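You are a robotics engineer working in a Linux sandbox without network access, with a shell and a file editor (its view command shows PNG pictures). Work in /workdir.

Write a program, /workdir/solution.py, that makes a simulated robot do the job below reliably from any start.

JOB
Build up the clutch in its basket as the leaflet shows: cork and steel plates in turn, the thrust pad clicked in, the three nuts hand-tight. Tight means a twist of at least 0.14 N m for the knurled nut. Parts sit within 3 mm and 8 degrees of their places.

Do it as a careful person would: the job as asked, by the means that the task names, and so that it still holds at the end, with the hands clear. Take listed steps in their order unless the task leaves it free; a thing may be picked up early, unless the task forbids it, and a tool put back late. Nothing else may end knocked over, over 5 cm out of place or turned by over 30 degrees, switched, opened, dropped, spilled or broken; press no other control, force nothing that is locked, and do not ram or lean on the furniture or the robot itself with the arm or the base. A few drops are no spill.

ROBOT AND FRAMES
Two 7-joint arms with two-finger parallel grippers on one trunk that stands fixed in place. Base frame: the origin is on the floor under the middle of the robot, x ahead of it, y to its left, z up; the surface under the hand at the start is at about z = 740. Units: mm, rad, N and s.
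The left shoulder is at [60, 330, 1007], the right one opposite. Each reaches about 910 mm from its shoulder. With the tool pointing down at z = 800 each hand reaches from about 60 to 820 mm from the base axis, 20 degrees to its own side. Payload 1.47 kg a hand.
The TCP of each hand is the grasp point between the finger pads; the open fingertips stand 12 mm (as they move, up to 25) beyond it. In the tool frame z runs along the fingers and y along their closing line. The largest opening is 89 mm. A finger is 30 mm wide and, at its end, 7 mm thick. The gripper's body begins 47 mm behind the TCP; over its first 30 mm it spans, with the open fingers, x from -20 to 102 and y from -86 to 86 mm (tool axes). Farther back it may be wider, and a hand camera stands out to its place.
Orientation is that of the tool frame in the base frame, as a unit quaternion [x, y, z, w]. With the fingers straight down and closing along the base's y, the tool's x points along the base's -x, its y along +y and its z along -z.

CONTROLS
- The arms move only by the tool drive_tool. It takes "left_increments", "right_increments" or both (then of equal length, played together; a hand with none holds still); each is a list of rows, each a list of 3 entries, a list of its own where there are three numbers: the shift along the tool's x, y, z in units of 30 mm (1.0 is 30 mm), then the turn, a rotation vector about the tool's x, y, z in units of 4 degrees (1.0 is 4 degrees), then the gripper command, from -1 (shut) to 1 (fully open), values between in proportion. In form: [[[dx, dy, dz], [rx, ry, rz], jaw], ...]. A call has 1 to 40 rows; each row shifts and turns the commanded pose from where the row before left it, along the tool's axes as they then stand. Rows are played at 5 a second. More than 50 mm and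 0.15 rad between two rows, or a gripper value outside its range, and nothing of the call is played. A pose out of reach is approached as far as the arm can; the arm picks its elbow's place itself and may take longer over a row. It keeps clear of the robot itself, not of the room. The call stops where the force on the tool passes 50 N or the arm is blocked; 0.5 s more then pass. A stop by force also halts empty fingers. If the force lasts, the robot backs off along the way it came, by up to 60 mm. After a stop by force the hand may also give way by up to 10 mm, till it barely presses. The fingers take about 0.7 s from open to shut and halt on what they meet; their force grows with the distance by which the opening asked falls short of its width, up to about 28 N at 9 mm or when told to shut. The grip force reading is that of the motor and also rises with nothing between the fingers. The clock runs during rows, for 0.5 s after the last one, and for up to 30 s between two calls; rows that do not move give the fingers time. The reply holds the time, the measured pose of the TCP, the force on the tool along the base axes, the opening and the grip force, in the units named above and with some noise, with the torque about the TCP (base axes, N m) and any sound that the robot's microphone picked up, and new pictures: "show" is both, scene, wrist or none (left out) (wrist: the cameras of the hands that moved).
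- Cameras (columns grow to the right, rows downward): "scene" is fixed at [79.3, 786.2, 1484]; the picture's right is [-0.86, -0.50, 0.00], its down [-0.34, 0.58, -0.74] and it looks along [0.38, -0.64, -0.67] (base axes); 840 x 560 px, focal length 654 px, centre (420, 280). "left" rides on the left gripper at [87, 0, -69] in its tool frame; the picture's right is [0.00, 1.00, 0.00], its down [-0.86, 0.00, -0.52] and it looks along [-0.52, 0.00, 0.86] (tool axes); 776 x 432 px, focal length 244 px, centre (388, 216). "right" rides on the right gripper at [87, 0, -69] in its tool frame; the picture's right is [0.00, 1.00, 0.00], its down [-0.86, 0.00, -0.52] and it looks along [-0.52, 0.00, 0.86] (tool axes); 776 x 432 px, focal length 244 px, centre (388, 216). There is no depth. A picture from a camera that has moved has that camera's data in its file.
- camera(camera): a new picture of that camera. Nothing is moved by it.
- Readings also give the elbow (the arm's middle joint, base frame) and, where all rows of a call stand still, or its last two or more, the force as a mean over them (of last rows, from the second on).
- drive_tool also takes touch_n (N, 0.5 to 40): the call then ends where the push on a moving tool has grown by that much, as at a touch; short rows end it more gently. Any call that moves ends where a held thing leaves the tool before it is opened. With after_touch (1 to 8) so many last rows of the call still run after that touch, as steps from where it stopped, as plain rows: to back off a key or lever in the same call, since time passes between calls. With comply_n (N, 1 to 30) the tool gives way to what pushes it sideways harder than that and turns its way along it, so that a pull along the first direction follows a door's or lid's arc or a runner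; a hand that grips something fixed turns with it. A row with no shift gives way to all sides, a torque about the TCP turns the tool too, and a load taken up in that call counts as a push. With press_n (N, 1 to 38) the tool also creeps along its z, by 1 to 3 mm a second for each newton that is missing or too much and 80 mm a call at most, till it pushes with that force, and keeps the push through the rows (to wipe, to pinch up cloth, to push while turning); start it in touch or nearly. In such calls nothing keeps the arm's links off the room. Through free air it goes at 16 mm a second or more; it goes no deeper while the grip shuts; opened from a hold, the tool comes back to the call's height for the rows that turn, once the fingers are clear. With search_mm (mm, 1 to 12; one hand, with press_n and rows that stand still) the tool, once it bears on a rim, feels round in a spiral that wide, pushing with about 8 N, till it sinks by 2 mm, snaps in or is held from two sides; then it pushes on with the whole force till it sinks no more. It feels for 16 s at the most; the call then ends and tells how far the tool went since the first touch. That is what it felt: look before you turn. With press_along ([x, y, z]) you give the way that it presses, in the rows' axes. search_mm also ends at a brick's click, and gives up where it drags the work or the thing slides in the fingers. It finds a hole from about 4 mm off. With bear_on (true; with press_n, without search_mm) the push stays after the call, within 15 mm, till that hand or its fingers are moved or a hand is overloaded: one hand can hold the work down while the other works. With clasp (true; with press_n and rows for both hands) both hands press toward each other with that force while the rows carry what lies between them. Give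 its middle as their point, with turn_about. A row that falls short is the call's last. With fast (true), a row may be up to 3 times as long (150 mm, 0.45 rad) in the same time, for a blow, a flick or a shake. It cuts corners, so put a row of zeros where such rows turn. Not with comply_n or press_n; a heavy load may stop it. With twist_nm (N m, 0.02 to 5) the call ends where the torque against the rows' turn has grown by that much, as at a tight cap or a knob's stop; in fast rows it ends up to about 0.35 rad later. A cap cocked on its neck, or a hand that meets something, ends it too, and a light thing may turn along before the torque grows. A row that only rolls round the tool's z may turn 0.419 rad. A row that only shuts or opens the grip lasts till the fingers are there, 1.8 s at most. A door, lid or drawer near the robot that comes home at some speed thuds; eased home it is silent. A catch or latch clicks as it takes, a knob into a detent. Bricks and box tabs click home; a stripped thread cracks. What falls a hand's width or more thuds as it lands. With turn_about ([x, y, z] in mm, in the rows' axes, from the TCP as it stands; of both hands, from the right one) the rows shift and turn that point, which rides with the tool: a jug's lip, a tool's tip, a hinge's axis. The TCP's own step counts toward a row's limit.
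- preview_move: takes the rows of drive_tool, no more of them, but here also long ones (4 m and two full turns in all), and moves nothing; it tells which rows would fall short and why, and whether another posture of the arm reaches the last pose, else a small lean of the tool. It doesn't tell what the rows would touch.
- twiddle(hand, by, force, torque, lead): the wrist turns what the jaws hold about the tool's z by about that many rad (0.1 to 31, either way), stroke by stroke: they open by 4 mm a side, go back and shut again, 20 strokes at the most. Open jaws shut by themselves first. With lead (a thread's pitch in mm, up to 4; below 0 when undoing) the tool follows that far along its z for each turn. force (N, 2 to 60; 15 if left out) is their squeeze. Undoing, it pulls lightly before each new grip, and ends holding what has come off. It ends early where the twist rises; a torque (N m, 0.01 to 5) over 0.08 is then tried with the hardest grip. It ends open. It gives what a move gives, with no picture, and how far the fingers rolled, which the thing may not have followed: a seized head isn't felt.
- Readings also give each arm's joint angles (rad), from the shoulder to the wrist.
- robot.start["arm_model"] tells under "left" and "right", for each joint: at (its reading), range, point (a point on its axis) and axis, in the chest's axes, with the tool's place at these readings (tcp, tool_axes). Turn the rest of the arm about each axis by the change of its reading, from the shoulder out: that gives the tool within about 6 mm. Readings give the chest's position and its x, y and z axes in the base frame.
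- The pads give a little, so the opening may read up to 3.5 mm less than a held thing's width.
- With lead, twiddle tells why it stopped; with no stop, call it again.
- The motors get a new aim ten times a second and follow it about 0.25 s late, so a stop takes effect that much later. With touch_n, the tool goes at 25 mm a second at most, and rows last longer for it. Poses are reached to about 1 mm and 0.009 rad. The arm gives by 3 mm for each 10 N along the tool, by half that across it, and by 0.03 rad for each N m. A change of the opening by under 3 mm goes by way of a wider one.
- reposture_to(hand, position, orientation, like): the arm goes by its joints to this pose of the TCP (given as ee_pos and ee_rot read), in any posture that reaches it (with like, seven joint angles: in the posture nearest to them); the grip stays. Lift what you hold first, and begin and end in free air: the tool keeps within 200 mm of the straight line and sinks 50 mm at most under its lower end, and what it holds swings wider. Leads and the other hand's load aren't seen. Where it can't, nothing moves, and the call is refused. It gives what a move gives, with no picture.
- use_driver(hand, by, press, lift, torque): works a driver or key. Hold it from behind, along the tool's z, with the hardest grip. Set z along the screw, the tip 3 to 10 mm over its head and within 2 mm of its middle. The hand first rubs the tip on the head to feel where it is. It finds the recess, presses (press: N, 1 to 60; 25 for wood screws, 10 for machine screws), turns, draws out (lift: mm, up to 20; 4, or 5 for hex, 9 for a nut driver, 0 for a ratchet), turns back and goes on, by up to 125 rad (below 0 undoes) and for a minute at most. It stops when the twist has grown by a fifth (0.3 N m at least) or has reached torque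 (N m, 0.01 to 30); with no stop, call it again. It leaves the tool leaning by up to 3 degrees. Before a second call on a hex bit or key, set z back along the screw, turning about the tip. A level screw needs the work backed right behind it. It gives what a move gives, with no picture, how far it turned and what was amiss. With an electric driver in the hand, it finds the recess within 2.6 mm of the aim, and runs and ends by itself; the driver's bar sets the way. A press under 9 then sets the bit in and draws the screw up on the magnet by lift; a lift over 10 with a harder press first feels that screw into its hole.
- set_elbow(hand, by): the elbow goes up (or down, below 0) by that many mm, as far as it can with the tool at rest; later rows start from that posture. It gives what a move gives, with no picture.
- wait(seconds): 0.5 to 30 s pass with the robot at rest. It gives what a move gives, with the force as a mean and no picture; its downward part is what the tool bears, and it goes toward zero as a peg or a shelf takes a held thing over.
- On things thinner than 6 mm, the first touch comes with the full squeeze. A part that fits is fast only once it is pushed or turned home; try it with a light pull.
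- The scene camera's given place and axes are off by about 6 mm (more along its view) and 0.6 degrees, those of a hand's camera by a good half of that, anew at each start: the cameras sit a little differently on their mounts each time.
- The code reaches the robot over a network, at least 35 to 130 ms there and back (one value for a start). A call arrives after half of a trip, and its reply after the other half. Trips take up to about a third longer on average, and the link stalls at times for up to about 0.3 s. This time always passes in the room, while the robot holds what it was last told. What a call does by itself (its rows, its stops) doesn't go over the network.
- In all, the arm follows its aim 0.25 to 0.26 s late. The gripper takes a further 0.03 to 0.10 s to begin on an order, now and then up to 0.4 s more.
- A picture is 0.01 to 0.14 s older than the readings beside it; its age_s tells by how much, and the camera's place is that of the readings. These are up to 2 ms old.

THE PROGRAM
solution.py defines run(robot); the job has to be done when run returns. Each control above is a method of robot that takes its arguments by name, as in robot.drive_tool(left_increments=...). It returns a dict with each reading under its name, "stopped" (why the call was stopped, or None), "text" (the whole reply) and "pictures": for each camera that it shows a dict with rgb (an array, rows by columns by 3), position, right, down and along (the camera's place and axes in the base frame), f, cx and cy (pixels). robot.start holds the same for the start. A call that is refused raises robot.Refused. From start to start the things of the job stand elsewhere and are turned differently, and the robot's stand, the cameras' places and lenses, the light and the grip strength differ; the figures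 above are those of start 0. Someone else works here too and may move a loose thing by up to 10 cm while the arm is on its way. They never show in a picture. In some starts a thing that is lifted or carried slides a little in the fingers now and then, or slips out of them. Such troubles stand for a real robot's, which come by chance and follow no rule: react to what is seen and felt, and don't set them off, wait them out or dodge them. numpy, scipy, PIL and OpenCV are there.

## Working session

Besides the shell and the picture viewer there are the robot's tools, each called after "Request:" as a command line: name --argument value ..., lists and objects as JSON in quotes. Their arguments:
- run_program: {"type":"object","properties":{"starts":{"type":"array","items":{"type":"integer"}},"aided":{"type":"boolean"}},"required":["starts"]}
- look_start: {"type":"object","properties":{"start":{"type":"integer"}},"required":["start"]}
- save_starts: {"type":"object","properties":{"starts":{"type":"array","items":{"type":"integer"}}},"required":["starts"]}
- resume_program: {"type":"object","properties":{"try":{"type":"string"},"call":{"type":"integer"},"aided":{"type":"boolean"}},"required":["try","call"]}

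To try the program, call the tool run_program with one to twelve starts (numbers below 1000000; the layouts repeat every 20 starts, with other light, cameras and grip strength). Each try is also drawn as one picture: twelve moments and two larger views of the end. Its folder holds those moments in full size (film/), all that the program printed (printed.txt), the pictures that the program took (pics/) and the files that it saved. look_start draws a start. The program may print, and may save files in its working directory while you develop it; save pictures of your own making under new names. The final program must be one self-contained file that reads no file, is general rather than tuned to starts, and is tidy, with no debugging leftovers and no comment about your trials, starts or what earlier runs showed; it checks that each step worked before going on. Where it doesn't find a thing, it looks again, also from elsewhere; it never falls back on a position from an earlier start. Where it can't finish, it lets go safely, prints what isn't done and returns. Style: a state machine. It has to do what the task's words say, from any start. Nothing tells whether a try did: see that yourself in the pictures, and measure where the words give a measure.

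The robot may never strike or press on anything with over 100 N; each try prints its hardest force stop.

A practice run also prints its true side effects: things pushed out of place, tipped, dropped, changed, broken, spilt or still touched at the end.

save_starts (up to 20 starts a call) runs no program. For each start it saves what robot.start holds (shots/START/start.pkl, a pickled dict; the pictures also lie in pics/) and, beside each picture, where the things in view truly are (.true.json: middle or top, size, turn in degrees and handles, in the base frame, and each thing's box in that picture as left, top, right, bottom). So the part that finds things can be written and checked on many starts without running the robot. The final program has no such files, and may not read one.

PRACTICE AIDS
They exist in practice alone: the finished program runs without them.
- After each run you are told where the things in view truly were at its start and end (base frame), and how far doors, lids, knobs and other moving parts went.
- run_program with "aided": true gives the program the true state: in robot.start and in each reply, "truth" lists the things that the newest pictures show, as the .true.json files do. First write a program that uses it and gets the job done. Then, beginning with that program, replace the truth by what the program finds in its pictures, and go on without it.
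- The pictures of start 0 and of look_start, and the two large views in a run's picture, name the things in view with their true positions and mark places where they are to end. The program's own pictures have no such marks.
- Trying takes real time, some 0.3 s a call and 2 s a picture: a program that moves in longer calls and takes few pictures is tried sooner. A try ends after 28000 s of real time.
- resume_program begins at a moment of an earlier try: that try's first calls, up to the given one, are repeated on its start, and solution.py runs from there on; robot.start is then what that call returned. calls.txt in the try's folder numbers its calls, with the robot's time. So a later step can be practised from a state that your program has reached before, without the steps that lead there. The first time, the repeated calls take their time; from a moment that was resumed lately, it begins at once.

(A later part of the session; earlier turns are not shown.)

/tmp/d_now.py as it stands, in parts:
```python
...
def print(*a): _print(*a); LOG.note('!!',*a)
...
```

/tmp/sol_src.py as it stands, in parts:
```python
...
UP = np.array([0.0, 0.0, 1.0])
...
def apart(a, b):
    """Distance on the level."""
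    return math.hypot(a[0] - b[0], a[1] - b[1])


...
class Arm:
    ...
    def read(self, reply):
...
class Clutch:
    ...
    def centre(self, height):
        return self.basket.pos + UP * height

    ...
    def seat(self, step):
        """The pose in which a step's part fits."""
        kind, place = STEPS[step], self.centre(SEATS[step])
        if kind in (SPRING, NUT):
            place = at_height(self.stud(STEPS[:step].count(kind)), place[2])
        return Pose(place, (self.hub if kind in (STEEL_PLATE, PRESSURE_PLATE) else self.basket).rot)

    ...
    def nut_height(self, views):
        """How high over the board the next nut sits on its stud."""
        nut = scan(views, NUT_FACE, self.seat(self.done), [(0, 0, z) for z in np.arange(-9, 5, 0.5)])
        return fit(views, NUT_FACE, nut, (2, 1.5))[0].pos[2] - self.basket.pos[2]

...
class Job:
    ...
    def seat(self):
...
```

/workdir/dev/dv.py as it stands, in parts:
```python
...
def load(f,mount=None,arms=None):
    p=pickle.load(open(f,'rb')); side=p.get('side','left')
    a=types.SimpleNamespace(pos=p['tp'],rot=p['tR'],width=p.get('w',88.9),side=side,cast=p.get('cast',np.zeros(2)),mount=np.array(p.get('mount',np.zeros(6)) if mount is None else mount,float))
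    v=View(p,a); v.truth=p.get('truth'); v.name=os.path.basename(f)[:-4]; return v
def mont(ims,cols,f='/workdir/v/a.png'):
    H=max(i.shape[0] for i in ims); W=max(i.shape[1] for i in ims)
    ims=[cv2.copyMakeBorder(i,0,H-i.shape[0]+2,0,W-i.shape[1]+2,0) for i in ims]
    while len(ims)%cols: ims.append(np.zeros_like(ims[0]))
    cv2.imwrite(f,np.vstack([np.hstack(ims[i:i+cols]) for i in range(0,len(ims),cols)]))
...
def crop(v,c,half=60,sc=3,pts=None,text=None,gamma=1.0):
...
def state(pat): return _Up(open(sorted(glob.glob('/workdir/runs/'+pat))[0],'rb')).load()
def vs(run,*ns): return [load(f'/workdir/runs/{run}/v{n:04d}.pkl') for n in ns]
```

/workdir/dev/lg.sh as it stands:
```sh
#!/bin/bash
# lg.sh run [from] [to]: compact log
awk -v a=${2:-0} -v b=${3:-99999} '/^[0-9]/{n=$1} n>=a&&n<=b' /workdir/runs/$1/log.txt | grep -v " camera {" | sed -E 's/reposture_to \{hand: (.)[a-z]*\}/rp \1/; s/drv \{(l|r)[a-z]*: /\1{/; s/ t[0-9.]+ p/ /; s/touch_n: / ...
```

```bash
cd /workdir/dev; W=230 ./lg.sh 023_start113 840 905 | grep -a "twist\|==\|!!" ; echo; W=230 ./lg.sh 023_start113 1024 1125 | grep -a "twist\|==\|!!"; echo;  W=230 ./lg.sh 023_start112 1127 1225 | grep -a "twist\|==\|!!"
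```

```text
# == seat step 14 
# == screw_on step 14 
844 l{7,twist_nm: 0.2} [499.9,91.3,873.2] [-3.0,0.2,-0.1] f[-0.1,0.0,0.2] w18.3 tq[-0.01,-0.01,0.07] j7 -2.639
850 l{14,twist_nm: 0.2} [499.4,91.5,864.3] [0.6,0.0,-0.2] f[1.2,-0.1,-0.7] w18.8 tq[0.0,-0.07,-0.03] j7 -2.58
858 l{14,twist_nm: 0.2} [500.4,91.0,863.5] [0.0,-0.2,-0.1] f[1.4,0.4,0.2] w18.8 tq[-0.03,0.03,0.01] j7 -2.576
865 l{14,twist_nm: 0.2} [499.7,91.2,863.9] [0.6,0.0,-0.1] f[-0.2,1.7,2.2] w19.1 tq[0.01,0.04,0.01] j7 -2.574
871 l{14,twist_nm: 0.2} [499.4,91.2,864.2] [-0.5,-0.1,-0.1] f[-0.9,0.9,2.9] w18.7 tq[-0.02,-0.02,0.06] j7 -2.585
879 l{14,twist_nm: 0.2} [498.8,91.3,864.0] [-0.1,0.0,0.0] f[0.2,0.2,0.8] w18.7 tq[-0.01,-0.09,0.0] j7 -2.567
887 l{14,twist_nm: 0.2} [499.8,91.0,864.2] [-0.3,0.0,0.2] f[-0.2,-0.2,0.0] w18.8 tq[0.06,0.01,-0.01] j7 -2.578
894 l{14,twist_nm: 0.2} [499.4,90.4,864.2] [67.0,0.1,0.1] f[-0.4,-0.7,0.9] w18.4 tq[0.05,0.01,-0.13] j7 -1.429 | stopped in row 12 (left hand): the torque grew by the amount asked; the commanded pose is now the measured one
903 l{26,twist_nm: 0.2} [499.1,91.2,864.5] [123.5,-0.2,-0.1] f[0.8,0.8,1.2] w18.9 tq[0.01,0.0,0.0] j7 -0.457 | stopped in row 6 (left hand): the torque grew by the amount asked; the commanded pose is now the measured one

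# == seat step 15 
# == screw_on step 15 
1028 l{7,twist_nm: 0.2} [481.8,59.6,870.3] [-6.7,0.0,0.2] f[0.0,0.0,0.3] w18.2 tq[0.03,-0.03,-0.02] j7 -2.621
1036 l{14,twist_nm: 0.2} [481.4,59.6,864.6] [-3.8,0.0,-0.2] f[-0.8,0.3,2.8] w18.3 tq[-0.04,0.04,0.0] j7 -2.58
1042 l{14,twist_nm: 0.2} [481.9,60.1,864.2] [-3.7,0.0,-0.1] f[-1.1,-0.6,3.7] w18.8 tq[0.02,0.0,0.0] j7 -2.578
1048 l{14,twist_nm: 0.2} [481.1,59.4,864.4] [-3.7,-0.1,-0.2] f[0.4,-0.7,3.5] w19.1 tq[0.0,0.02,-0.01] j7 -2.58
1056 l{14,twist_nm: 0.2} [481.4,59.3,864.8] [-3.7,0.0,-0.2] f[0.3,0.7,3.5] w18.8 tq[0.01,0.0,-0.03] j7 -2.578
1064 l{14,twist_nm: 0.2} [482.1,59.8,864.4] [-3.7,-0.1,0.0] f[-0.1,0.0,2.3] w18.7 tq[-0.03,0.01,0.0] j7 -2.571
1072 l{14,twist_nm: 0.2} [482.0,59.5,865.6] [-4.2,0.0,0.0] f[1.1,-0.5,3.4] w18.9 tq[-0.02,-0.05,0.0] j7 -2.581
1080 l{14,twist_nm: 0.2} [482.4,59.1,864.7] [-3.7,-0.1,-0.1] f[0.5,0.9,3.0] w18.6 tq[0.02,0.02,-0.07] j7 -2.573
1087 l{14,twist_nm: 0.2} [482.6,58.6,865.0] [-4.4,-0.2,0.0] f[-0.7,-0.2,0.1] w18.6 tq[0.01,-0.02,-0.01] j7 -2.58
1094 l{14,twist_nm: 0.2} [482.0,58.7,864.5] [-3.7,-0.1,-0.1] f[-1.2,0.4,5.8] w18.6 tq[0.05,0.01,0.01] j7 -2.56
1102 l{14,twist_nm: 0.2} [481.8,59.2,865.1] [-5.0,0.1,0.0] f[-2.2,-0.8,3.7] w18.8 tq[-0.09,0.04,0.01] j7 -2.58
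1110 l{14,twist_nm: 0.2} [482.0,58.7,864.6] [-5.6,0.0,0.1] f[-0.6,0.6,2.5] w18.8 tq[0.01,0.01,-0.01] j7 -2.58
1118 l{14,twist_nm: 0.2} [483.4,59.6,865.0] [-5.3,0.1,-0.2] f[-1.0,-0.1,3.2] w18.4 tq[0.0,0.06,0.04] j7 -2.578
# !! Trouble: the nut does not come tight
# == recover step 15 

# == seat step 16 
# == screw_on step 16 
1131 l{7,twist_nm: 0.2} [620.1,113.1,870.2] [3.8,-0.2,0.3] f[-0.7,-0.4,0.4] w18.6 tq[0.02,-0.05,0.01] j7 -2.517
1139 l{13,twist_nm: 0.2} [622.2,112.8,865.4] [13.8,-0.2,-0.1] f[0.4,0.1,3.6] w18.4 tq[0.0,0.0,-0.01] j7 -2.349
1147 l{13,twist_nm: 0.2} [620.7,112.2,865.5] [13.7,-0.3,-0.2] f[1.2,0.1,4.2] w18.9 tq[-0.01,-0.01,0.05] j7 -2.356
1155 l{13,twist_nm: 0.2} [620.3,113.2,864.6] [13.0,-0.2,0.1] f[1.4,0.0,2.2] w18.7 tq[-0.04,-0.02,-0.02] j7 -2.363
1163 l{13,twist_nm: 0.2} [620.5,113.1,863.8] [12.9,0.0,-0.3] f[0.9,-0.8,2.0] w18.2 tq[0.01,-0.04,0.03] j7 -2.365
1171 l{13,twist_nm: 0.2} [620.7,112.0,865.3] [13.1,-0.2,-0.1] f[-0.9,0.4,4.7] w18.9 tq[0.03,0.06,0.01] j7 -2.353
1179 l{13,twist_nm: 0.2} [619.7,112.9,863.9] [12.5,0.0,0.1] f[-0.1,-0.9,0.0] w18.8 tq[0.02,0.01,-0.06] j7 -2.36
1187 l{13,twist_nm: 0.2} [621.5,112.9,864.5] [12.4,-0.1,-0.1] f[-0.1,-0.4,2.9] w18.4 tq[0.04,0.0,0.02] j7 -2.365
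1193 l{13,twist_nm: 0.2} [620.8,112.9,865.1] [11.9,-0.2,-0.3] f[0.0,-0.6,2.4] w18.7 tq[0.0,0.04,0.0] j7 -2.374
1199 l{13,twist_nm: 0.2} [621.0,113.2,864.4] [12.5,0.0,-0.1] f[-0.5,-0.4,0.4] w18.9 tq[-0.02,0.0,-0.03] j7 -2.351
1205 l{13,twist_nm: 0.2} [620.5,113.2,864.9] [12.9,-0.1,-0.1] f[0.1,0.2,3.1] w18.6 tq[0.0,0.0,0.0] j7 -2.347
1213 l{13,twist_nm: 0.2} [621.3,112.3,864.7] [11.8,-0.2,-0.1] f[-0.9,0.6,3.1] w19.1 tq[-0.01,0.0,-0.01] j7 -2.368
1221 l{13,twist_nm: 0.2} [620.2,113.1,864.7] [12.2,-0.3,0.0] f[0.0,0.0,2.7] w19.0 tq[0.01,0.02,0.03] j7 -2.347
```

```bash
cd /workdir/runs/023_start113; ls | grep -v "^v0\|^v1\|^st" ; grep -a -c crack log.txt; grep -a -o "heard:[^|]*" log.txt | sort | uniq -c; cd /workdir/dev;  W=250 ./lg.sh 023_start113 1070 1100; python3 - <<'P'
import pickle,glob
for f in sorted(glob.glob('/workdir/runs/023_start113/v1[12]*.pkl'))[:8]:
    p=pickle.load(open(f,'rb')); print(f[-9:],[t for t in p['truth'] if 'nut' in t['name']][:3])
P
```

```text
calls.txt
film
film.png
log.txt
pics
printed.txt
solution.py
0
      1 heard: snap 
1070 l{1} [481.8,58.9,865.6] [-61.6,-0.3,0.0] f[0.1,-0.3,0.5] w18.9
1071 l{1} [481.9,58.8,865.5] [-61.7,-0.3,0.0] f[0.2,-0.7,2.1] w18.9
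1072 l{14,twist_nm: 0.2} [482.0,59.5,865.6] [-4.2,0.0,0.0] f[1.1,-0.5,3.4] w18.9 tq[-0.02,-0.05,0.0] j7 -2.581
1073 l{1} [481.7,60.1,863.7] [-3.9,0.1,-0.1] f[0.2,0.6,-0.2] w24.9
1074 l{1} [481.7,60.1,865.3] [-3.9,0.0,-0.1] f[0.6,-0.5,-0.2] w24.9
1075 l{1} [481.7,60.1,865.2] [-3.9,0.0,-0.1] f[-0.2,0.1,-0.5] w24.9
1076 l{1} [482.3,59.1,865.2] [-3.9,0.1,-0.1] f[-0.2,-0.3,0.2] w24.9
1077 l{14} [481.6,58.9,864.6] [-61.6,0.0,-0.3] f[-0.4,-0.3,0.6] w24.9
1078 l{1} [481.7,58.8,864.7] [-61.7,0.0,-0.2] f[0.7,-0.3,0.9] w18.6
1079 l{1} [481.7,58.7,864.7] [-61.7,0.0,-0.2] f[0.5,-0.2,2.8] w18.6
1080 l{14,twist_nm: 0.2} [482.4,59.1,864.7] [-3.7,-0.1,-0.1] f[0.5,0.9,3.0] w18.6 tq[0.02,0.02,-0.07] j7 -2.573
1081 l{1} [482.2,59.3,863.8] [-3.3,0.0,-0.1] f[-0.3,0.0,0.7] w24.7
1082 l{1} [482.1,59.3,863.7] [-3.3,0.0,-0.1] f[0.0,0.4,-0.7] w24.7
1083 l{1} [482.2,59.6,865.8] [-3.3,0.0,-0.1] f[-0.3,-0.4,0.0] w24.7
1084 l{14} [481.5,58.6,864.7] [-61.3,0.1,0.1] f[0.5,-0.5,-0.3] w24.7
1085 l{1} [481.6,58.7,864.9] [-61.4,0.0,0.2] f[1.0,0.7,-0.3] w18.6
1086 l{1} [481.6,58.7,864.8] [-61.4,0.0,0.2] f[-0.2,0.3,0.1] w18.6
1087 l{14,twist_nm: 0.2} [482.6,58.6,865.0] [-4.4,-0.2,0.0] f[-0.7,-0.2,0.1] w18.6 tq[0.01,-0.02,-0.01] j7 -2.58
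1088 l{1} [482.6,58.7,865.0] [-4.4,-0.2,0.0] f[-0.7,-0.5,0.0] w24.9
1089 l{1} [482.5,58.8,866.1] [-4.4,-0.2,0.0] f[-0.4,0.4,0.1] w24.9
1090 l{1} [481.9,59.5,865.1] [-4.4,-0.2,0.0] f[-0.4,1.2,-0.4] w24.9
1091 l{14} [481.6,59.3,864.7] [-61.5,-0.2,-0.1] f[0.2,0.1,-0.2] w24.9
1092 l{1} [481.6,59.2,864.7] [-61.6,-0.1,-0.1] f[0.3,0.3,0.2] w18.6
1093 l{1} [481.7,59.1,864.7] [-61.6,-0.2,0.0] f[0.4,-0.4,2.8] w18.6
1094 l{14,twist_nm: 0.2} [482.0,58.7,864.5] [-3.7,-0.1,-0.1] f[-1.2,0.4,5.8] w18.6 tq[0.05,0.01,0.01] j7 -2.56
1095 l{1} [481.8,58.8,864.4] [-3.9,-0.1,-0.1] f[0.7,-0.5,-0.3] w24.8
1096 l{1} [481.9,58.7,864.6] [-3.4,-0.1,-0.1] f[-0.6,0.3,0.5] w24.8
1097 l{1} [481.4,59.5,864.8] [-3.4,-0.1,-0.1] f[-0.4,0.7,0.3] w24.8
1098 l{1} [481.4,59.5,864.7] [-3.4,-0.1,-0.1] f[0.9,-1.2,0.1] w24.8
1099 l{14} [482.0,59.6,865.1] [-61.8,-0.1,-0.2] f[0.1,-0.7,0.6] w24.8
1100 l{1} [482.3,59.9,865.1] [-62.5,0.0,-0.2] f[-0.4,0.1,-0.8] w18.8
v1130.pkl [{'name': 'knurled nut', 'centre': [500.0, 91.0, 842.0], 'size': [19.0, 19.0, 11.0], 'yaw': -67.0, 'tilt': 0, 'foot_top_z': [837.0, 848.0]}]
v1132.pkl [{'name': 'knurled nut', 'centre': [500.0, 91.0, 842.0], 'size': [19.0, 19.0, 11.0], 'yaw': -67.0, 'tilt': 0, 'foot_top_z': [837.0, 848.0]}]
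v1134.pkl [{'name': 'knurled nut', 'centre': [500.0, 91.0, 842.0], 'size': [19.0, 19.0, 11.0], 'yaw': -67.0, 'tilt': 0, 'foot_top_z': [837.0, 848.0]}]
v1235.pkl [{'name': 'knurled nut', 'centre': [500.0, 91.0, 842.0], 'size': [19.0, 19.0, 11.0], 'yaw': -68.0, 'tilt': 0, 'foot_top_z': [837.0, 848.0]}]
v1237.pkl [{'name': 'knurled nut', 'centre': [500.0, 91.0, 842.0], 'size': [19.0, 19.0, 11.0], 'yaw': -68.0, 'tilt': 0, 'foot_top_z': [837.0, 848.0]}]
v1239.pkl [{'name': 'knurled nut', 'centre': [500.0, 91.0, 842.0], 'size': [19.0, 19.0, 11.0], 'yaw': -68.0, 'tilt': 0, 'foot_top_z': [837.0, 848.0]}]
```

```bash
cd /workdir/runs; for d in 02[0-3]_start*; do n=$(grep -a -c "twist_nm" $d/log.txt); if [ $n -gt 0 ]; then echo "$d $(grep -a 'twist_nm\|== screw_on' $d/log.txt | sed -E 's/^# ==.*/ \//; s/.*tq\[[^,]*,[^,]*,([^]]*)\] j7 ([-0-9.]*)(.*stopped)?.*/\1\3/; s/ \| stopped/S/' | tr '\n' ' ' | cut -c1-420)"; fi; done; grep -a -m3 -o "grip_force[^,]*" 023_start113/calls.txt; head -c 600 023_start113/calls.txt
```

```text
022_start46  / 0.04 -0.02 0.02 0.06 0.01 0.02 0.01 -0.01S 0.0S  / -0.02 0.0 0.04 0.02 -0.01 -0.02 0.03 -0.06S -0.05S  / -0.02 0.02 -0.01 0.0 0.04 0.03 0.04 -0.04S 0.01S 
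023_start101  / 0.05 0.02 0.01 -0.03 0.04 0.0 -0.02 -0.11S -0.04S  / -0.01 -0.01 -0.01 0.01 0.05 -0.02 -0.02 0.01S -0.09S  / 0.03 -0.03 -0.04 -0.04 -0.02 0.03 0.03 -0.05S -0.05S 
023_start103  / 0.03 0.02 0.01 0.01 -0.06 -0.02 0.01 -0.13S -0.06S  / -0.01 -0.07 0.05 -0.01 -0.03 0.0 -0.01 -0.09S -0.06S  / 0.0 0.02 0.01 0.03 -0.05 0.02 0.05 -0.12S -0.09S 
023_start106  / -0.03 -0.01 -0.04 -0.02 0.03 -0.01 0.02 -0.02S -0.03S  / 0.03 0.02 -0.02 -0.05 0.0 -0.03 0.01 -0.07S 0.0S  / 0.01 0.0 0.04 0.01 0.03 0.04 0.04 -0.04S 0.03 0.03S -0.03S 
023_start108  / -0.03 -0.01 -0.01 0.04 0.02 0.01 -0.01 0.13 0.05 0.1 -0.05S 0.01S  / 0.0 0.0 0.03 0.03 -0.02 0.01 -0.02 0.08 0.07 -0.01S 0.09 0.04 -0.03S  / -0.04S -0.01S  / 0.01 0.02 -0.03 -0.03 0.04 -0.03 0.01 0.0 -0.02S -0.04S 
023_start112  / 0.03 0.0 -0.02 -0.01 0.01 0.01 0.0 0.09 -0.04S -0.05S  / 0.0 -0.02 0.0 0.07 0.0 0.0 0.02 -0.04S -0.01S  / 0.01 -0.01 0.05 -0.02 0.03 0.01 -0.06 0.02 0.0 -0.03 0.0 -0.01 0.03 
023_start113  / 0.07 -0.03 0.01 0.01 0.06 0.0 -0.01 -0.13S 0.0S  / -0.02 0.0 0.0 -0.01 -0.03 0.0 0.0 -0.07 -0.01 0.01 0.01 -0.01 0.04  / 0.01 0.01 0.03 0.01 -0.03 0.02 -0.04 -0.01 0.01 0.0 -0.01 0.01 0.02  / 0.02 -0.01 0.04 0.02 0.01 0.02 0.01 -0.02 0.01 -0.03 -0.02 0.0 0.0  / -0.01 -0.01 0.0 0.0 0.0 0.01 0.01 0.03 0.02 0.01 -0.01 0.0 0.03  / 0.0 0.02 0.05 0.0 0.03 0.03 0.0 0.04 -0.04 0.0 0.02 0.0 0.01  / 0.01 0.01 0.02 0.01 -0.0
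023_start114  / 0.02 0.02 -0.01 -0.02 0.0 0.0 -0.02 -0.08S -0.06S  / 0.01 0.0 0.02 0.01 0.0 -0.01 0.0 -0.06S -0.03S  / 0.02 -0.01 -0.02 -0.01 0.03 -0.01 0.0 -0.04S -0.05S 
023_start117  / 0.01 0.0 0.01 -0.01 -0.03 -0.01 -0.03 -0.06S -0.03S  / 0.04 -0.03 0.0 -0.03 0.0 0.05 -0.01 0.04 -0.03S 0.01S  / 0.03 -0.01 0.0 0.0 -0.04 0.0 -0.02 -0.01 0.08 0.02S 0.1 0.0S 0.01S 
1 0.1 s camera
2 2.6 s reposture_to
3 4.7 s reposture_to
4 5.8 s reposture_to
5 5.9 s camera
6 6.8 s drive_tool
7 8.1 s reposture_to
8 8.2 s camera
9 10.2 s reposture_to
10 10.3 s camera
11 11.7 s reposture_to
12 11.8 s camera
13 13.8 s reposture_to
14 13.8 s camera
15 15.4 s reposture_to
16 15.5 s camera
17 17.7 s reposture_to
18 17.8 s camera
19 19.5 s reposture_to
20 19.6 s camera
21 21.8 s reposture_to
22 21.9 s camera
23 23.3 s reposture_to
24 23.4 s camera
25 26.3 s reposture_to
26 27.9 s drive_tool
27 29.4 s reposture_to
28 29.5 s camera
29 31.2 s reposture_to
30 31.3 s camera
31 32.9 s
```

```bash
cd /workdir/dev; cat > /tmp/q.py <<'P'
from dv import *
ims=[]
for run,ns in (('023_start113',(1130,1132,1134)),('023_start112',(1233,1235,1237))):
    j=state(f'{run}/st{ns[-1]:04d}_*.pk'); c=j.clutch; V=vs(run,*ns)
    print(run,c.done,c.nut_height(V),c.seat(c.done).pos,[ (t['name'],t['centre'],t['yaw'],t['tilt']) for v in V for t in v.truth if 'nut' in t['name']])
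    ims+=[crop(v,c.centre(85),60,3.6,text=run) for v in V]
mont(ims,3)
P
python3 /tmp/q.py 2>&1 || PYTHONPATH=. python3 /tmp/q.py
```

```text
Traceback (most recent call last):
  File "/tmp/q.py", line 1, in <module>
    from dv import *
ModuleNotFoundError: No module named 'dv'Traceback (most recent call last):
  File "/tmp/q.py", line 1, in <module>
    from dv import *
  File "/workdir/dev/dv.py", line 2, in <module>
    import numpy as np, cv2
ModuleNotFoundError: No module named 'cv2'
```

View /workdir/v/a.png

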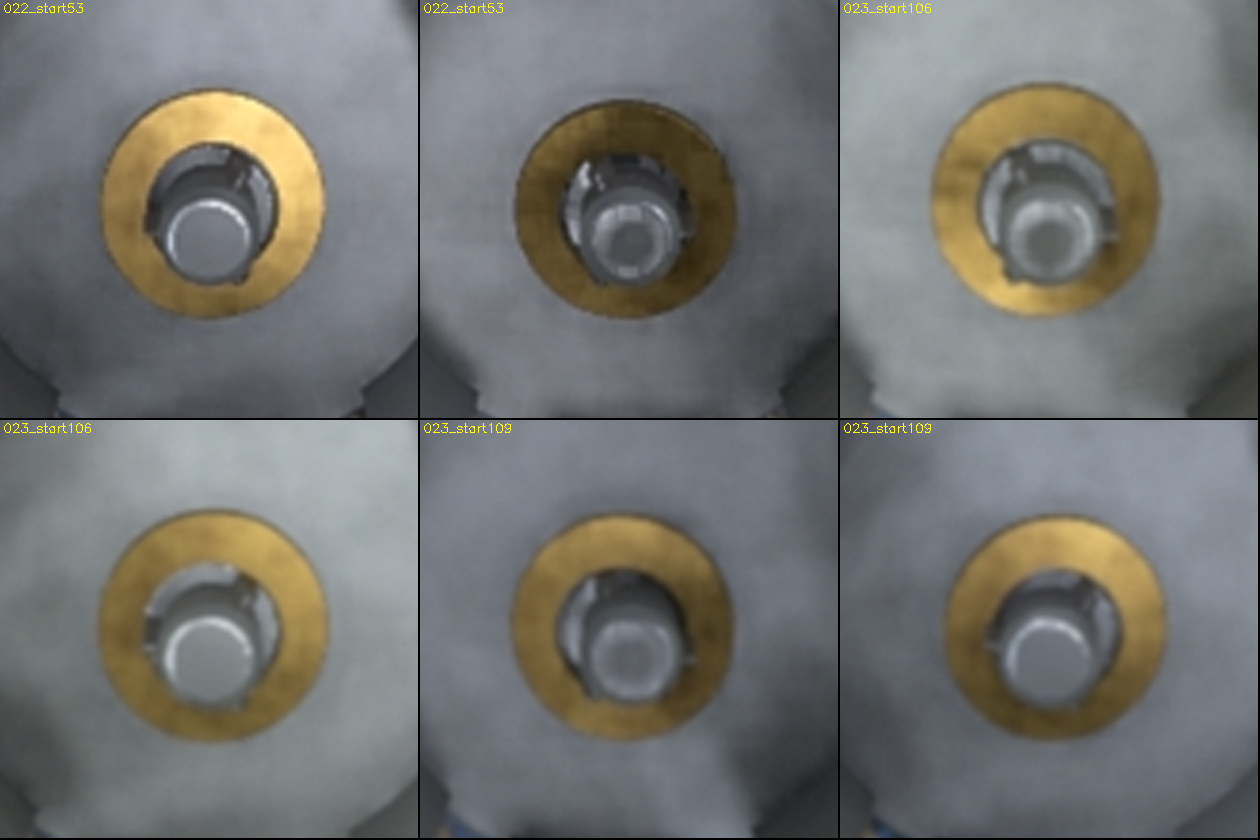

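```bash
cd /workdir/dev; cp /tmp/q.py q.py; python3 q.py
```

```text
023_start113 15 84.7980942638186 [482.26  60.01 843.21] [('knurled nut', [500.0, 91.0, 842.0], -67.0, 0), ('knurled nut', [500.0, 91.0, 842.0], -67.0, 0), ('knurled nut', [500.0, 91.0, 842.0], -67.0, 0)]
023_start112 16 85.52657165274445 [620.46 112.93 842.49] [('knurled nut', [585.0, 113.0, 842.0], 30.0, 0), ('knurled nut', [585.0, 113.0, 842.0], 30.0, 0), ('knurled nut', [585.0, 113.0, 842.0], 30.0, 0)]
```

View /workdir/v/a.png

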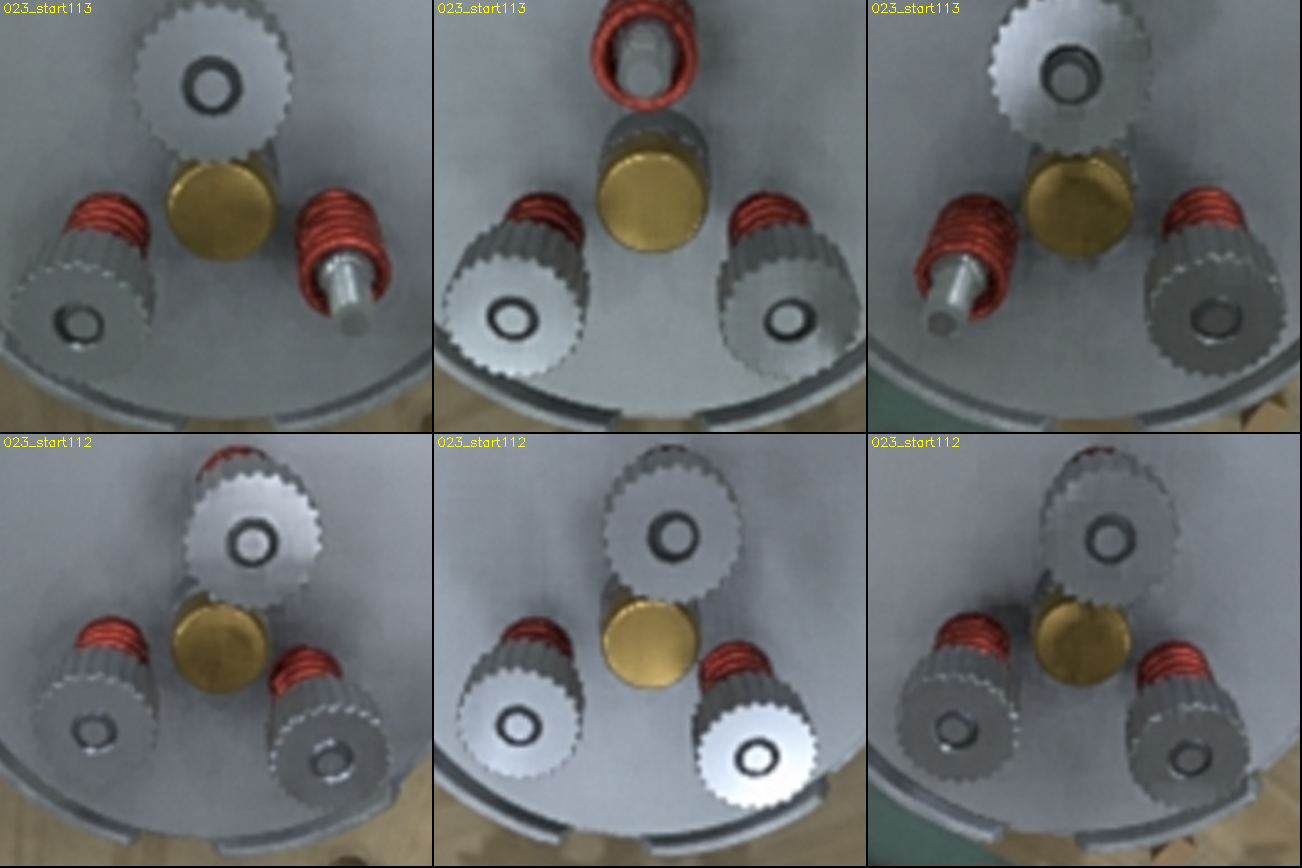

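```bash
cd /workdir/dev; cat > q.py <<'P'
import glob,re
for d in sorted(glob.glob('/workdir/runs/02[23]_start*')):
    L=open(d+'/log.txt',errors='ignore').read().split('\n')
    for i,l in enumerate(L):
        m=re.match(r'# == seat step (1[456])',l)
        if not m: continue
        j=next(k for k in range(i,len(L)) if L[k].startswith('# == screw_on') or '!!' in L[k])
        e=next((k for k in range(j+1,len(L)) if L[k].startswith('# ==')),len(L))
        f=lambda l:(re.search(r' p\[([^]]*)\]',l)[1],re.search(r' f\[([^]]*)\]',l)[1],'T' if 'TOUCH' in l else '')
        pre=[k for k in range(i-1,i-6,-1) if ' p[' in L[k]][0]
        tw=[l for l in L[j:e] if 'twist' in l]
        print(d[-3:],m[1],f(L[pre])[0],'->',[f(l) for l in L[i+1:j] if ' p[' in l],'1st',f(tw[0]) if tw else None,len(tw),''.join('S' if 'stopped' in l else '.' for l in tw))
P
python3 q.py
```

```text
t46 14 501.2,140.9,880.9 -> [('500.8,141.3,873.1', '-0.9,0.7,-0.4', 'T')] 1st ('500.5,141.0,872.6', '0.4,1.0,3.4', '') 9 .......SS
t46 15 482.6,109.3,881.6 -> [('482.2,109.1,874.0', '0.1,0.9,-0.1', 'T')] 1st ('482.5,109.4,873.4', '-0.4,-0.6,0.0', '') 9 .......SS
t46 16 518.0,110.3,881.6 -> [('518.5,110.1,874.0', '1.8,-0.6,1.3', '')] 1st ('518.5,109.5,873.4', '0.1,-2.3,4.3', '') 9 .......SS
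101 14 449.9,141.3,882.1 -> [('449.5,141.4,873.8', '0.3,-0.3,1.3', 'T')] 1st ('449.8,141.3,873.4', '-0.2,-0.9,-0.2', '') 9 .......SS
101 15 432.2,108.9,880.9 -> [('432.8,108.9,872.7', '-0.4,0.2,0.0', 'T')] 1st ('431.2,109.1,872.4', '0.3,0.5,-0.3', '') 9 .......SS
101 16 469.2,111.2,880.8 -> [('469.2,110.0,872.9', '-0.5,-0.1,1.0', 'T')] 1st ('469.3,110.1,872.4', '-2.3,-1.2,0.6', '') 9 .......SS
103 14 499.8,90.4,882.9 -> [('500.0,91.1,875.0', '-0.1,-0.6,2.3', '')] 1st ('500.4,90.9,874.5', '0.7,0.4,5.2', '') 9 .......SS
103 15 483.1,59.2,882.0 -> [('482.8,59.1,874.6', '-0.6,-0.1,0.5', 'T')] 1st ('482.3,59.3,874.2', '-1.7,0.2,2.2', '') 9 .......SS
103 16 518.5,60.9,883.5 -> [('518.4,59.9,874.6', '-2.4,-0.4,-0.2', 'T')] 1st ('519.1,59.9,874.6', '0.4,-1.6,0.4', '') 9 .......SS
106 14 499.0,141.8,881.3 -> [('499.3,141.5,873.8', '-0.3,-0.7,-0.2', 'T')] 1st ('499.6,141.1,873.5', '1.2,0.9,0.8', '') 9 .......SS
106 15 481.5,109.7,880.1 -> [('481.5,109.3,872.6', '-0.4,0.3,0.1', 'T')] 1st ('481.3,109.2,872.2', '-0.5,0.6,0.0', '') 9 .......SS
106 16 518.7,110.1,883.8 -> [('520.3,110.4,881.1', '0.1,0.4,-0.3', 'T'), ('520.8,110.5,880.6', '0.5,-0.3,0.8', 'T'), ('519.2,109.5,875.1', '-0.9,0.6,2.0', ''), ('519.1,109.5,875.1', '-1.3,0.4,0.6', '')] 1st ('518.8,109.8,874.7', '-2.7,-0.7,0.5', '') 11 .......S.SS
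108 14 632.1,55.9,880.8 -> [('632.0,55.9,873.0', '-0.1,-0.8,0.3', 'T')] 1st ('632.0,55.9,872.7', '0.9,0.7,0.7', '') 12 ..........SS
108 15 596.2,46.1,880.8 -> [('596.9,46.2,880.4', '0.3,0.0,0.2', 'T'), ('596.1,46.7,873.9', '0.0,1.0,0.8', 'T')] 1st ('596.9,46.9,873.1', '2.6,1.1,1.6', '') 13 .........S..S
108 16 621.5,21.0,882.1 -> [('621.6,20.8,873.9', '2.0,-0.3,1.5', '')] 1st ('621.4,21.1,873.4', '2.4,-0.7,1.8', '') 10 ........SS
112 14 602.0,144.7,882.0 -> [('601.8,144.6,873.5', '0.2,0.1,0.2', 'T')] 1st ('602.7,144.6,873.0', '0.8,-1.0,2.4', '') 10 ........SS
112 15 584.2,113.3,880.6 -> [('584.2,113.0,873.0', '-0.5,-0.6,-0.5', 'T')] 1st ('584.2,113.0,872.5', '0.7,0.9,2.3', '') 9 .......SS
112 16 620.7,112.3,880.1 -> [('620.3,112.7,871.1', '0.7,0.0,0.5', '')] 1st ('620.1,113.1,870.2', '-0.7,-0.4,0.4', '') 13 .............
113 14 500.3,91.2,881.9 -> [('500.4,91.1,873.6', '-0.2,0.6,0.4', 'T')] 1st ('499.9,91.3,873.2', '-0.1,0.0,0.2', '') 9 .......SS
113 15 481.5,59.3,881.1 -> [('482.3,59.5,878.1', '-0.1,1.1,-0.5', 'T'), ('482.6,59.7,870.7', '0.7,-0.7,-1.0', '')] 1st ('481.8,59.6,870.3', '0.0,0.0,0.3', '') 13 .............
114 14 500.2,140.8,881.2 -> [('500.2,141.0,873.9', '0.1,-0.1,-0.4', 'T')] 1st ('499.9,140.7,873.7', '0.2,1.9,0.8', '') 9 .......SS
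114 15 481.8,108.5,881.7 -> [('481.9,109.1,873.6', '-0.2,-0.3,0.2', 'T')] 1st ('481.5,109.1,873.1', '-0.9,-0.3,3.9', '') 9 .......SS
114 16 518.4,110.0,882.5 -> [('518.6,109.7,875.1', '0.4,-0.7,3.1', '')] 1st ('518.6,109.9,874.6', '-0.5,-0.5,4.3', '') 9 .......SS
117 14 549.8,92.1,882.6 -> [('549.6,92.0,874.3', '-0.1,0.1,0.5', 'T')] 1st ('550.0,92.1,873.8', '1.1,-1.6,2.7', '') 9 .......SS
117 15 531.9,60.2,882.4 -> [('531.8,59.6,874.5', '-0.5,0.3,2.2', '')] 1st ('531.9,59.5,874.0', '-2.7,1.2,3.9', '') 10 ........SS
117 16 568.9,60.8,882.2 -> [('568.9,59.9,874.1', '0.4,-0.2,0.3', 'T')] 1st ('568.9,60.1,873.6', '-3.6,-1.0,2.4', '') 13 .........S.SS
```

```bash
cd /workdir/dev; cat > q.py <<'P'
import glob,re,pickle
for d in sorted(glob.glob('/workdir/runs/02[0123]_start*')):
    L=open(d+'/log.txt',errors='ignore').read().split('\n')
    for i,l in enumerate(L):
        m=re.match(r'# == (carry) step (1[456]) call (\d+)',l)
        if not m: continue
        g=max(k for k in range(i) if L[k].startswith('# == approach'))
        n=int(re.search(r'call (\d+)',L[g])[1])
        ms=[k for k in L[g-3:g] if 'measure_small' in k]
        try: p=pickle.load(open(f'{d}/v{n:04d}.pkl','rb'))
        except Exception as e: continue
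        T=[(t['centre'],t['tilt']) for t in p['truth'] or [] if 'nut' in t['name']]
        e=next((k for k in range(i+1,len(L)) if L[k].startswith('# == choose') or '!!' in L[k]),len(L)-1)
        print(d[-11:],m[2],ms and ms[-1][20:],T,L[e][:60])
P
python3 q.py
```

```text
021_start22 14 [470.0, 68.9, 752.0] yaw 0.0 tilt 0.0 [([312.0, -129.0, 745.0], 0)] # == choose step 15 call 757 
021_start22 15 [312.6, -129.9, 740.0] yaw 0.0 tilt 0.0 [([312.0, -129.0, 745.0], 0), ([550.0, 191.0, 842.0], 0), ([512.0, 69.0, 757.0], 0)] # == choose step 16 call 806 
021_start22 16 [512.9, 68.8, 752.0] yaw 0.0 tilt 0.0 [([532.0, 160.0, 842.0], 0)] # == choose step 17 call 861 
021_start24 14 [306.7, -35.0, 739.9] yaw 0.0 tilt 0.0 [([663.0, 100.0, 745.0], 180)] # == choose step 15 call 1143 
021_start24 15 [464.2, 69.2, 751.9] yaw 0.0 tilt 0.0 [([663.0, 100.0, 745.0], 180)] # == choose step 16 call 1193 
021_start24 16 [567.0, 500.5, 751.9] yaw 0.0 tilt 0.0 [([567.0, 500.0, 757.0], 180)] # !! Trouble: the nut does not come tight
021_start30 14 [404.8, 158.0, 739.8] yaw 0.0 tilt 0.0 [([405.0, 159.0, 745.0], 0), ([756.0, 48.0, 745.0], 0), ([418.0, -55.0, 749.0], 90)] # == choose step 15 call 790 
021_start30 15 [514.5, 499.3, 751.8] yaw 0.0 tilt 0.0 [([668.0, 159.0, 842.0], 0), ([756.0, 48.0, 745.0], 0), ([515.0, 500.0, 757.0], 0)] # == choose step 16 call 863 
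021_start30 16 [515.2, -21.1, 751.8] yaw 0.0 tilt 0.0 [([668.0, 159.0, 842.0], 0), ([515.0, -21.0, 757.0], 0), ([650.0, 191.0, 842.0], 0)] # == choose step 17 call 940 
021_start31 14 [313.6, -70.1, 752.2] yaw 0.0 tilt 0.0 [([344.0, 174.0, 757.0], 0)] # == choose step 15 call 857 
021_start31 15 [320.3, -69.2, 752.2] yaw 0.0 tilt 0.0 [([344.0, 174.0, 757.0], 0)] # == choose step 16 call 936 
021_start31 16 [343.4, 174.2, 752.2] yaw 0.0 tilt 0.0 [([344.0, 174.0, 757.0], 0)] # == choose step 17 call 998 
021_start35 14 [270.1, -17.3, 751.7] yaw 0.0 tilt 0.0 [([270.0, -17.0, 757.0], 0)] # == choose step 15 call 783 
021_start35 15 [322.5, -117.5, 751.7] yaw 0.0 tilt 0.0 [([458.0, 96.0, 842.0], 0)] # == choose step 16 call 858 
021_start35 16 [323.2, -117.9, 751.7] yaw 0.0 tilt 0.0 [([458.0, 96.0, 842.0], 0)] # == choose step 17 call 928 
021_start39 14 [363.8, -117.9, 751.7] yaw 0.0 tilt 0.0 [([364.0, -118.0, 757.0], 0)] # == choose step 15 call 867 
021_start39 15 [621.9, 2.6, 739.7] yaw 0.0 tilt 0.0 [([502.0, 90.0, 842.0], 0)] # !! Trouble: the nut does not come tight
022_start46 14 [254.5, 54.3, 740.2] yaw 0.0 tilt 0.0 [([254.0, 54.0, 745.0], 0)] # == choose step 15 call 256 
022_start46 15 [528.3, 13.2, 752.2] yaw 0.0 tilt 0.0 [([500.0, 141.0, 842.0], 0)] # == choose step 16 call 397 
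022_start46 16 [261.9, 4.5, 740.2] yaw 0.0 tilt 0.0 [([500.0, 141.0, 842.0], 0)] # == choose step 17 call 497 
23_start101 14 [203.3, -28.1, 739.6] yaw 0.0 tilt 0.0 [([204.0, -28.0, 745.0], 0), ([343.0, -179.0, 757.0], 0)] # == choose step 15 call 909 
23_start101 15 [312.4, -71.8, 751.6] yaw 0.0 tilt 0.0 [([450.0, 141.0, 842.0], 0), ([313.0, -72.0, 757.0], 0)] # == choose step 16 call 1029 
23_start101 16 [313.6, -71.6, 751.6] yaw 0.0 tilt 0.0 [([450.0, 141.0, 842.0], 0), ([432.0, 110.0, 842.0], 0)] # == choose step 17 call 1204 
23_start103 14 [367.6, -118.5, 752.5] yaw 0.0 tilt 0.0 [([272.0, -327.0, 745.0], 0)] # == choose step 15 call 951 
23_start103 15 [367.0, -118.4, 752.5] yaw 0.0 tilt 0.0 [([272.0, -327.0, 745.0], 0)] # == choose step 16 call 1075 
23_start103 16 [368.1, -117.4, 752.5] yaw 0.0 tilt 0.0 [([367.0, -118.0, 757.0], 0)] # == choose step 17 call 1194 
23_start106 14 [253.4, 53.6, 739.8] yaw 0.0 tilt 0.0 [([254.0, 54.0, 745.0], 0)] # == choose step 15 call 851 
23_start106 15 [261.1, 3.9, 739.8] yaw 0.0 tilt 0.0 [([500.0, 141.0, 842.0], 0)] # == choose step 16 call 952 
23_start106 16 [527.3, 12.9, 751.8] yaw 0.0 tilt 0.0 [([500.0, 141.0, 842.0], 0)] # == choose step 17 call 1078 
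23_start108 15 [463.9, -118.6, 752.2] yaw 0.0 tilt 0.0 [([704.0, -77.0, 750.0], 48)] # !! Trouble: the left arm was stopped on its way
23_start108 15 [509.2, -128.4, 752.2] yaw 0.0 tilt 0.0 [([704.0, -77.0, 750.0], 48)] # !! Trouble: the nut does not come tight
23_start108 16 [462.7, -118.5, 752.2] yaw 0.0 tilt 0.0 [([463.0, -119.0, 757.0], 0)] # == choose step 17 call 1245 
23_start112 14 [364.5, -57.4, 739.2] yaw 0.0 tilt 0.0 [([440.0, -150.0, 757.0], 0)] # == choose step 15 call 872 
23_start112 15 [452.1, -65.9, 751.2] yaw 0.0 tilt 0.0 [([452.0, -66.0, 757.0], 0)] # == choose step 16 call 1022 
23_start112 16 [451.9, -66.0, 751.2] yaw 0.0 tilt 0.0 [([584.0, 113.0, 842.0], 0)] # !! Trouble: the left arm was stopped on its way
23_start112 16 [358.8, -42.9, 739.2] yaw 0.0 tilt 0.0 [([584.0, 113.0, 842.0], 0)] # !! Trouble: the nut does not come tight
23_start113 14 [365.9, -117.2, 751.9] yaw 0.0 tilt 0.0 [([366.0, -118.0, 757.0], 0)] # == choose step 15 call 911 
23_start113 15 [361.4, -115.5, 751.9] yaw 0.0 tilt 0.0 [([500.0, 91.0, 842.0], 0)] # !! Trouble: the nut does not come tight
23_start114 14 [286.5, 33.3, 752.4] yaw 0.0 tilt 0.0 [([287.0, 33.0, 757.0], 0)] # == choose step 15 call 819 
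23_start114 15 [256.6, -42.5, 740.4] yaw 0.0 tilt 0.0 [([500.0, 141.0, 842.0], 0)] # == choose step 16 call 918 
23_start114 16 [585.4, 170.4, 752.4] yaw 0.0 tilt 0.0 [([500.0, 141.0, 842.0], 0)] # == choose step 17 call 1019 
23_start117 14 [483.2, -31.2, 752.3] yaw 0.0 tilt 0.0 [([415.0, -118.0, 757.0], 0)] # == choose step 15 call 851 
23_start117 15 [506.3, -134.4, 752.3] yaw 0.0 tilt 0.0 [([506.0, -135.0, 757.0], 0)] # == choose step 16 call 998 
23_start117 16 [565.7, 404.3, 752.3] yaw 0.0 tilt 0.0 [([532.0, 60.0, 842.0], 0)] # == choose step 17 call 1158 
```

```bash
cd /workdir/dev; cat > q.py <<'P'
from dv import *
import re
rows={0:[],180:[],'o':[]}
for d in sorted(glob.glob('/workdir/runs/02[0123]_start*')):
    L=open(d+'/log.txt',errors='ignore').read().split('\n')
    for i,l in enumerate(L):
        if not l.startswith('# measure_small nut [') : continue
        pos=np.array(eval(re.search(r'\[[^]]*\]',l)[0])); tilt=float(l.split()[-1])
        ns=[int(k.split()[0]) for k in L[max(0,i-10):i] if ' camera ' in k][-3:]
        try: V=vs(d.split('/')[-1],*ns)
        except Exception: continue
        T=[t for v in V for t in (v.truth or []) if 'nut' in t['name'] and apart(t['centre'],pos)<10]
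        tt=T[0]['tilt'] if T else None
        print(d[-11:],ns,pos,tilt,tt)
P
python3 q.py | awk '{print}' | grep -v " 0.0 0$"
```

```text
021_start22 [711, 713, 715] [470.   68.9 752. ] 0.0 None
021_start22 [809, 813, 815] [512.9  68.8 752. ] 0.0 None
021_start24 [1092, 1094, 1096] [306.7 -35.  739.9] 0.0 None
021_start24 [1146, 1148, 1150] [464.2  69.2 751.9] 0.0 None
021_start24 [1197, 1201, 1205] [663.9 100.3 739.9] 0.0 180
021_start24 [1229, 1231, 1233] [567.  500.5 751.9] 0.0 180
021_start30 [793, 795, 797] [412.6 -55.  749.6] 90.0 90
021_start31 [777, 779, 781] [204.9 233.7 740.2] 0.0 None
021_start31 [809, 811, 813] [313.6 -70.1 752.2] 0.0 None
021_start31 [861, 863, 865] [217.4 193.9 750. ] 90.0 None
021_start31 [886, 888, 890] [320.3 -69.2 752.2] 0.0 None
021_start35 [786, 788, 790] [238.3 -80.5 747.1] 50.0 None
021_start35 [811, 813, 815] [ 322.5 -117.5  751.7] 0.0 None
021_start35 [862, 864, 866] [ 255.3 -220.3  751.7] 0.0 None
021_start35 [886, 888, 890] [ 323.2 -117.9  751.7] 0.0 None
021_start39 [871, 875, 877] [621.9   2.6 739.7] 0.0 None
022_start43 [164, 166, 168] [262.2 217.  740.2] 0.0 None
022_start43 [190, 192, 194] [262.2 216.8 740.2] 0.0 None
022_start43 [215, 217, 219] [262.2 216.1 740.2] 0.0 None
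022_start43 [241, 243, 245] [262.4 216.4 740.2] 0.0 None
022_start43 [267, 269, 271] [262.8 216.4 740.2] 0.0 None
022_start43 [293, 295, 297] [263.6 216.3 740.2] 0.0 None
022_start43 [319, 321, 323] [264.1 216.  740.2] 0.0 None
022_start43 [345, 347, 349] [264.4 215.7 740.2] 0.0 None
022_start43 [370, 372, 374] [264.5 214.6 740.2] 0.0 None
022_start43 [396, 398, 400] [265.  214.3 740.2] 0.0 None
022_start45 [172, 174, 176] [320.8 -72.1 740.3] 0.0 None
022_start45 [213, 215, 217] [321.6 -72.5 740.3] 0.0 None
022_start45 [238, 240, 242] [323.5 -70.6 740.3] 0.0 None
022_start45 [263, 265, 267] [323.1 -73.6 740.3] 0.0 None
022_start45 [288, 290, 292] [324.  -74.8 740.3] 0.0 None
022_start45 [313, 315, 317] [324.9 -74.8 740.3] 0.0 None
022_start45 [338, 340, 342] [324.7 -75.2 740.3] 0.0 None
022_start45 [364, 366, 368] [324.  -73.2 740.3] 0.0 None
022_start45 [390, 392, 394] [325.1 -74.8 740.3] 0.0 None
022_start45 [418, 420, 422] [326.  -76.  740.3] 0.0 None
022_start46 [301, 303, 307] [528.3  13.2 752.2] 0.0 None
022_start46 [402, 404, 406] [261.9   4.5 740.2] 0.0 None
022_start53 [196, 200, 203] [597.6  14.7 749.4] 90.0 None
022_start53 [228, 232, 235] [609.5   5.1 739.6] 0.0 None
022_start53 [256, 260, 263] [600.   14.9 746.4] 45.0 None
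022_start53 [287, 291, 294] [598.8  10.9 747.9] 60.0 None
022_start53 [318, 321, 325] [600.   15.5 746.4] 45.0 None
022_start53 [350, 354, 357] [606.7   4.9 739.6] 0.0 None
022_start53 [379, 383, 386] [600.   13.3 746.4] 45.0 None
022_start53 [413, 417, 420] [605.4  10.3 739.6] 0.0 None
022_start53 [444, 448, 451] [600.1  14.3 746.4] 45.0 None
23_start101 [913, 915, 917] [ 343.8 -178.5  751.6] 0.0 None
23_start101 [1077, 1081, 1085] [ 671.8 -175.3  739.6] 0.0 None
23_start101 [1105, 1107, 1109] [313.6 -71.6 751.6] 0.0 None
23_start103 [835, 837, 839] [262.4 217.8 740.5] 0.0 None
23_start103 [858, 860, 862] [ 367.6 -118.5  752.5] 0.0 None
23_start103 [955, 959, 963] [607.4  -4.3 740.5] 0.0 None
23_start103 [982, 984, 986] [ 367.  -118.4  752.5] 0.0 None
23_start106 [854, 856, 858] [261.1   3.9 739.8] 0.0 None
23_start106 [956, 960, 962] [527.3  12.9 751.8] 0.0 None
23_start108 [755, 757, 759] [365.9 -56.3 740.2] 0.0 None
23_start108 [779, 781, 783] [370.  -93.1 740.2] 0.0 None
23_start108 [901, 903, 905] [ 463.9 -118.6  752.2] 0.0 None
23_start108 [958, 960, 962] [ 509.2 -128.4  752.2] 0.0 None
23_start108 [1121, 1123, 1127] [700.5 -78.  747. ] 45.0 47
23_start112 [716, 718, 720] [358.6   9.3 739.2] 0.0 None
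23_start112 [771, 773, 775] [364.5 -57.4 739.2] 0.0 None
23_start112 [875, 877, 879] [ 436.5 -148.9  756.7] 35.0 0
23_start112 [1026, 1028, 1030] [ 526.2 -184.   751.2] 0.0 None
23_start112 [1051, 1053, 1055] [451.9 -66.  751.2] 0.0 None
23_start112 [1107, 1109, 1111] [358.8 -42.9 739.2] 0.0 None
23_start113 [916, 920, 924] [597.7  15.8 749.7] 90.0 None
23_start113 [963, 965, 969] [ 616.1 -127.2  749.7] 90.0 None
23_start113 [1001, 1003, 1005] [ 361.4 -115.5  751.9] 0.0 None
23_start114 [822, 824, 826] [256.6 -42.5 740.4] 0.0 None
23_start114 [923, 925, 929] [585.4 170.4 752.4] 0.0 None
23_start117 [761, 763, 767] [483.2 -31.2 752.3] 0.0 None
23_start117 [1002, 1006, 1010] [651.3   0.8 750.1] 90.0 None
23_start117 [1039, 1041, 1043] [565.7 404.3 752.3] 0.0 None
```

```bash
cd /workdir/dev; cat > q.py <<'P'
from dv import *
ims=[]
for run,ns,pos,t in (('021_start24',(1146,1148,1150),(464.2,69.2,751.9),'ok'),('021_start24',(1229,1231,1233),(567,500.5,751.9),'180'),
   ('023_start113',(1001,1003,1005),(361.4,-115.5,751.9),'fail'),('023_start112',(1107,1109,1111),(358.8,-42.9,739.2),'fail'),('023_start112',(1051,1053,1055),(451.9,-66,751.2),'?'),
   ('021_start39',(871,875,877),(621.9,2.6,739.7),'fail'),('023_start117',(1039,1041,1043),(565.7,404.3,752.3),'ok'),('023_start114',(822,824,826),(256.6,-42.5,740.4),'ok'),
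   ('021_start30',(793,795,797),(418,-55,744),'side'),('023_start113',(963,965,969),(616,-124,744),'side')):
    ims+=[crop(v,np.array(pos)+UP*6,24,4.6,text=run[-3:]+' '+t) for v in vs(run,*ns)]
mont(ims,6)
P
python3 q.py
```

```text
(no output)
```

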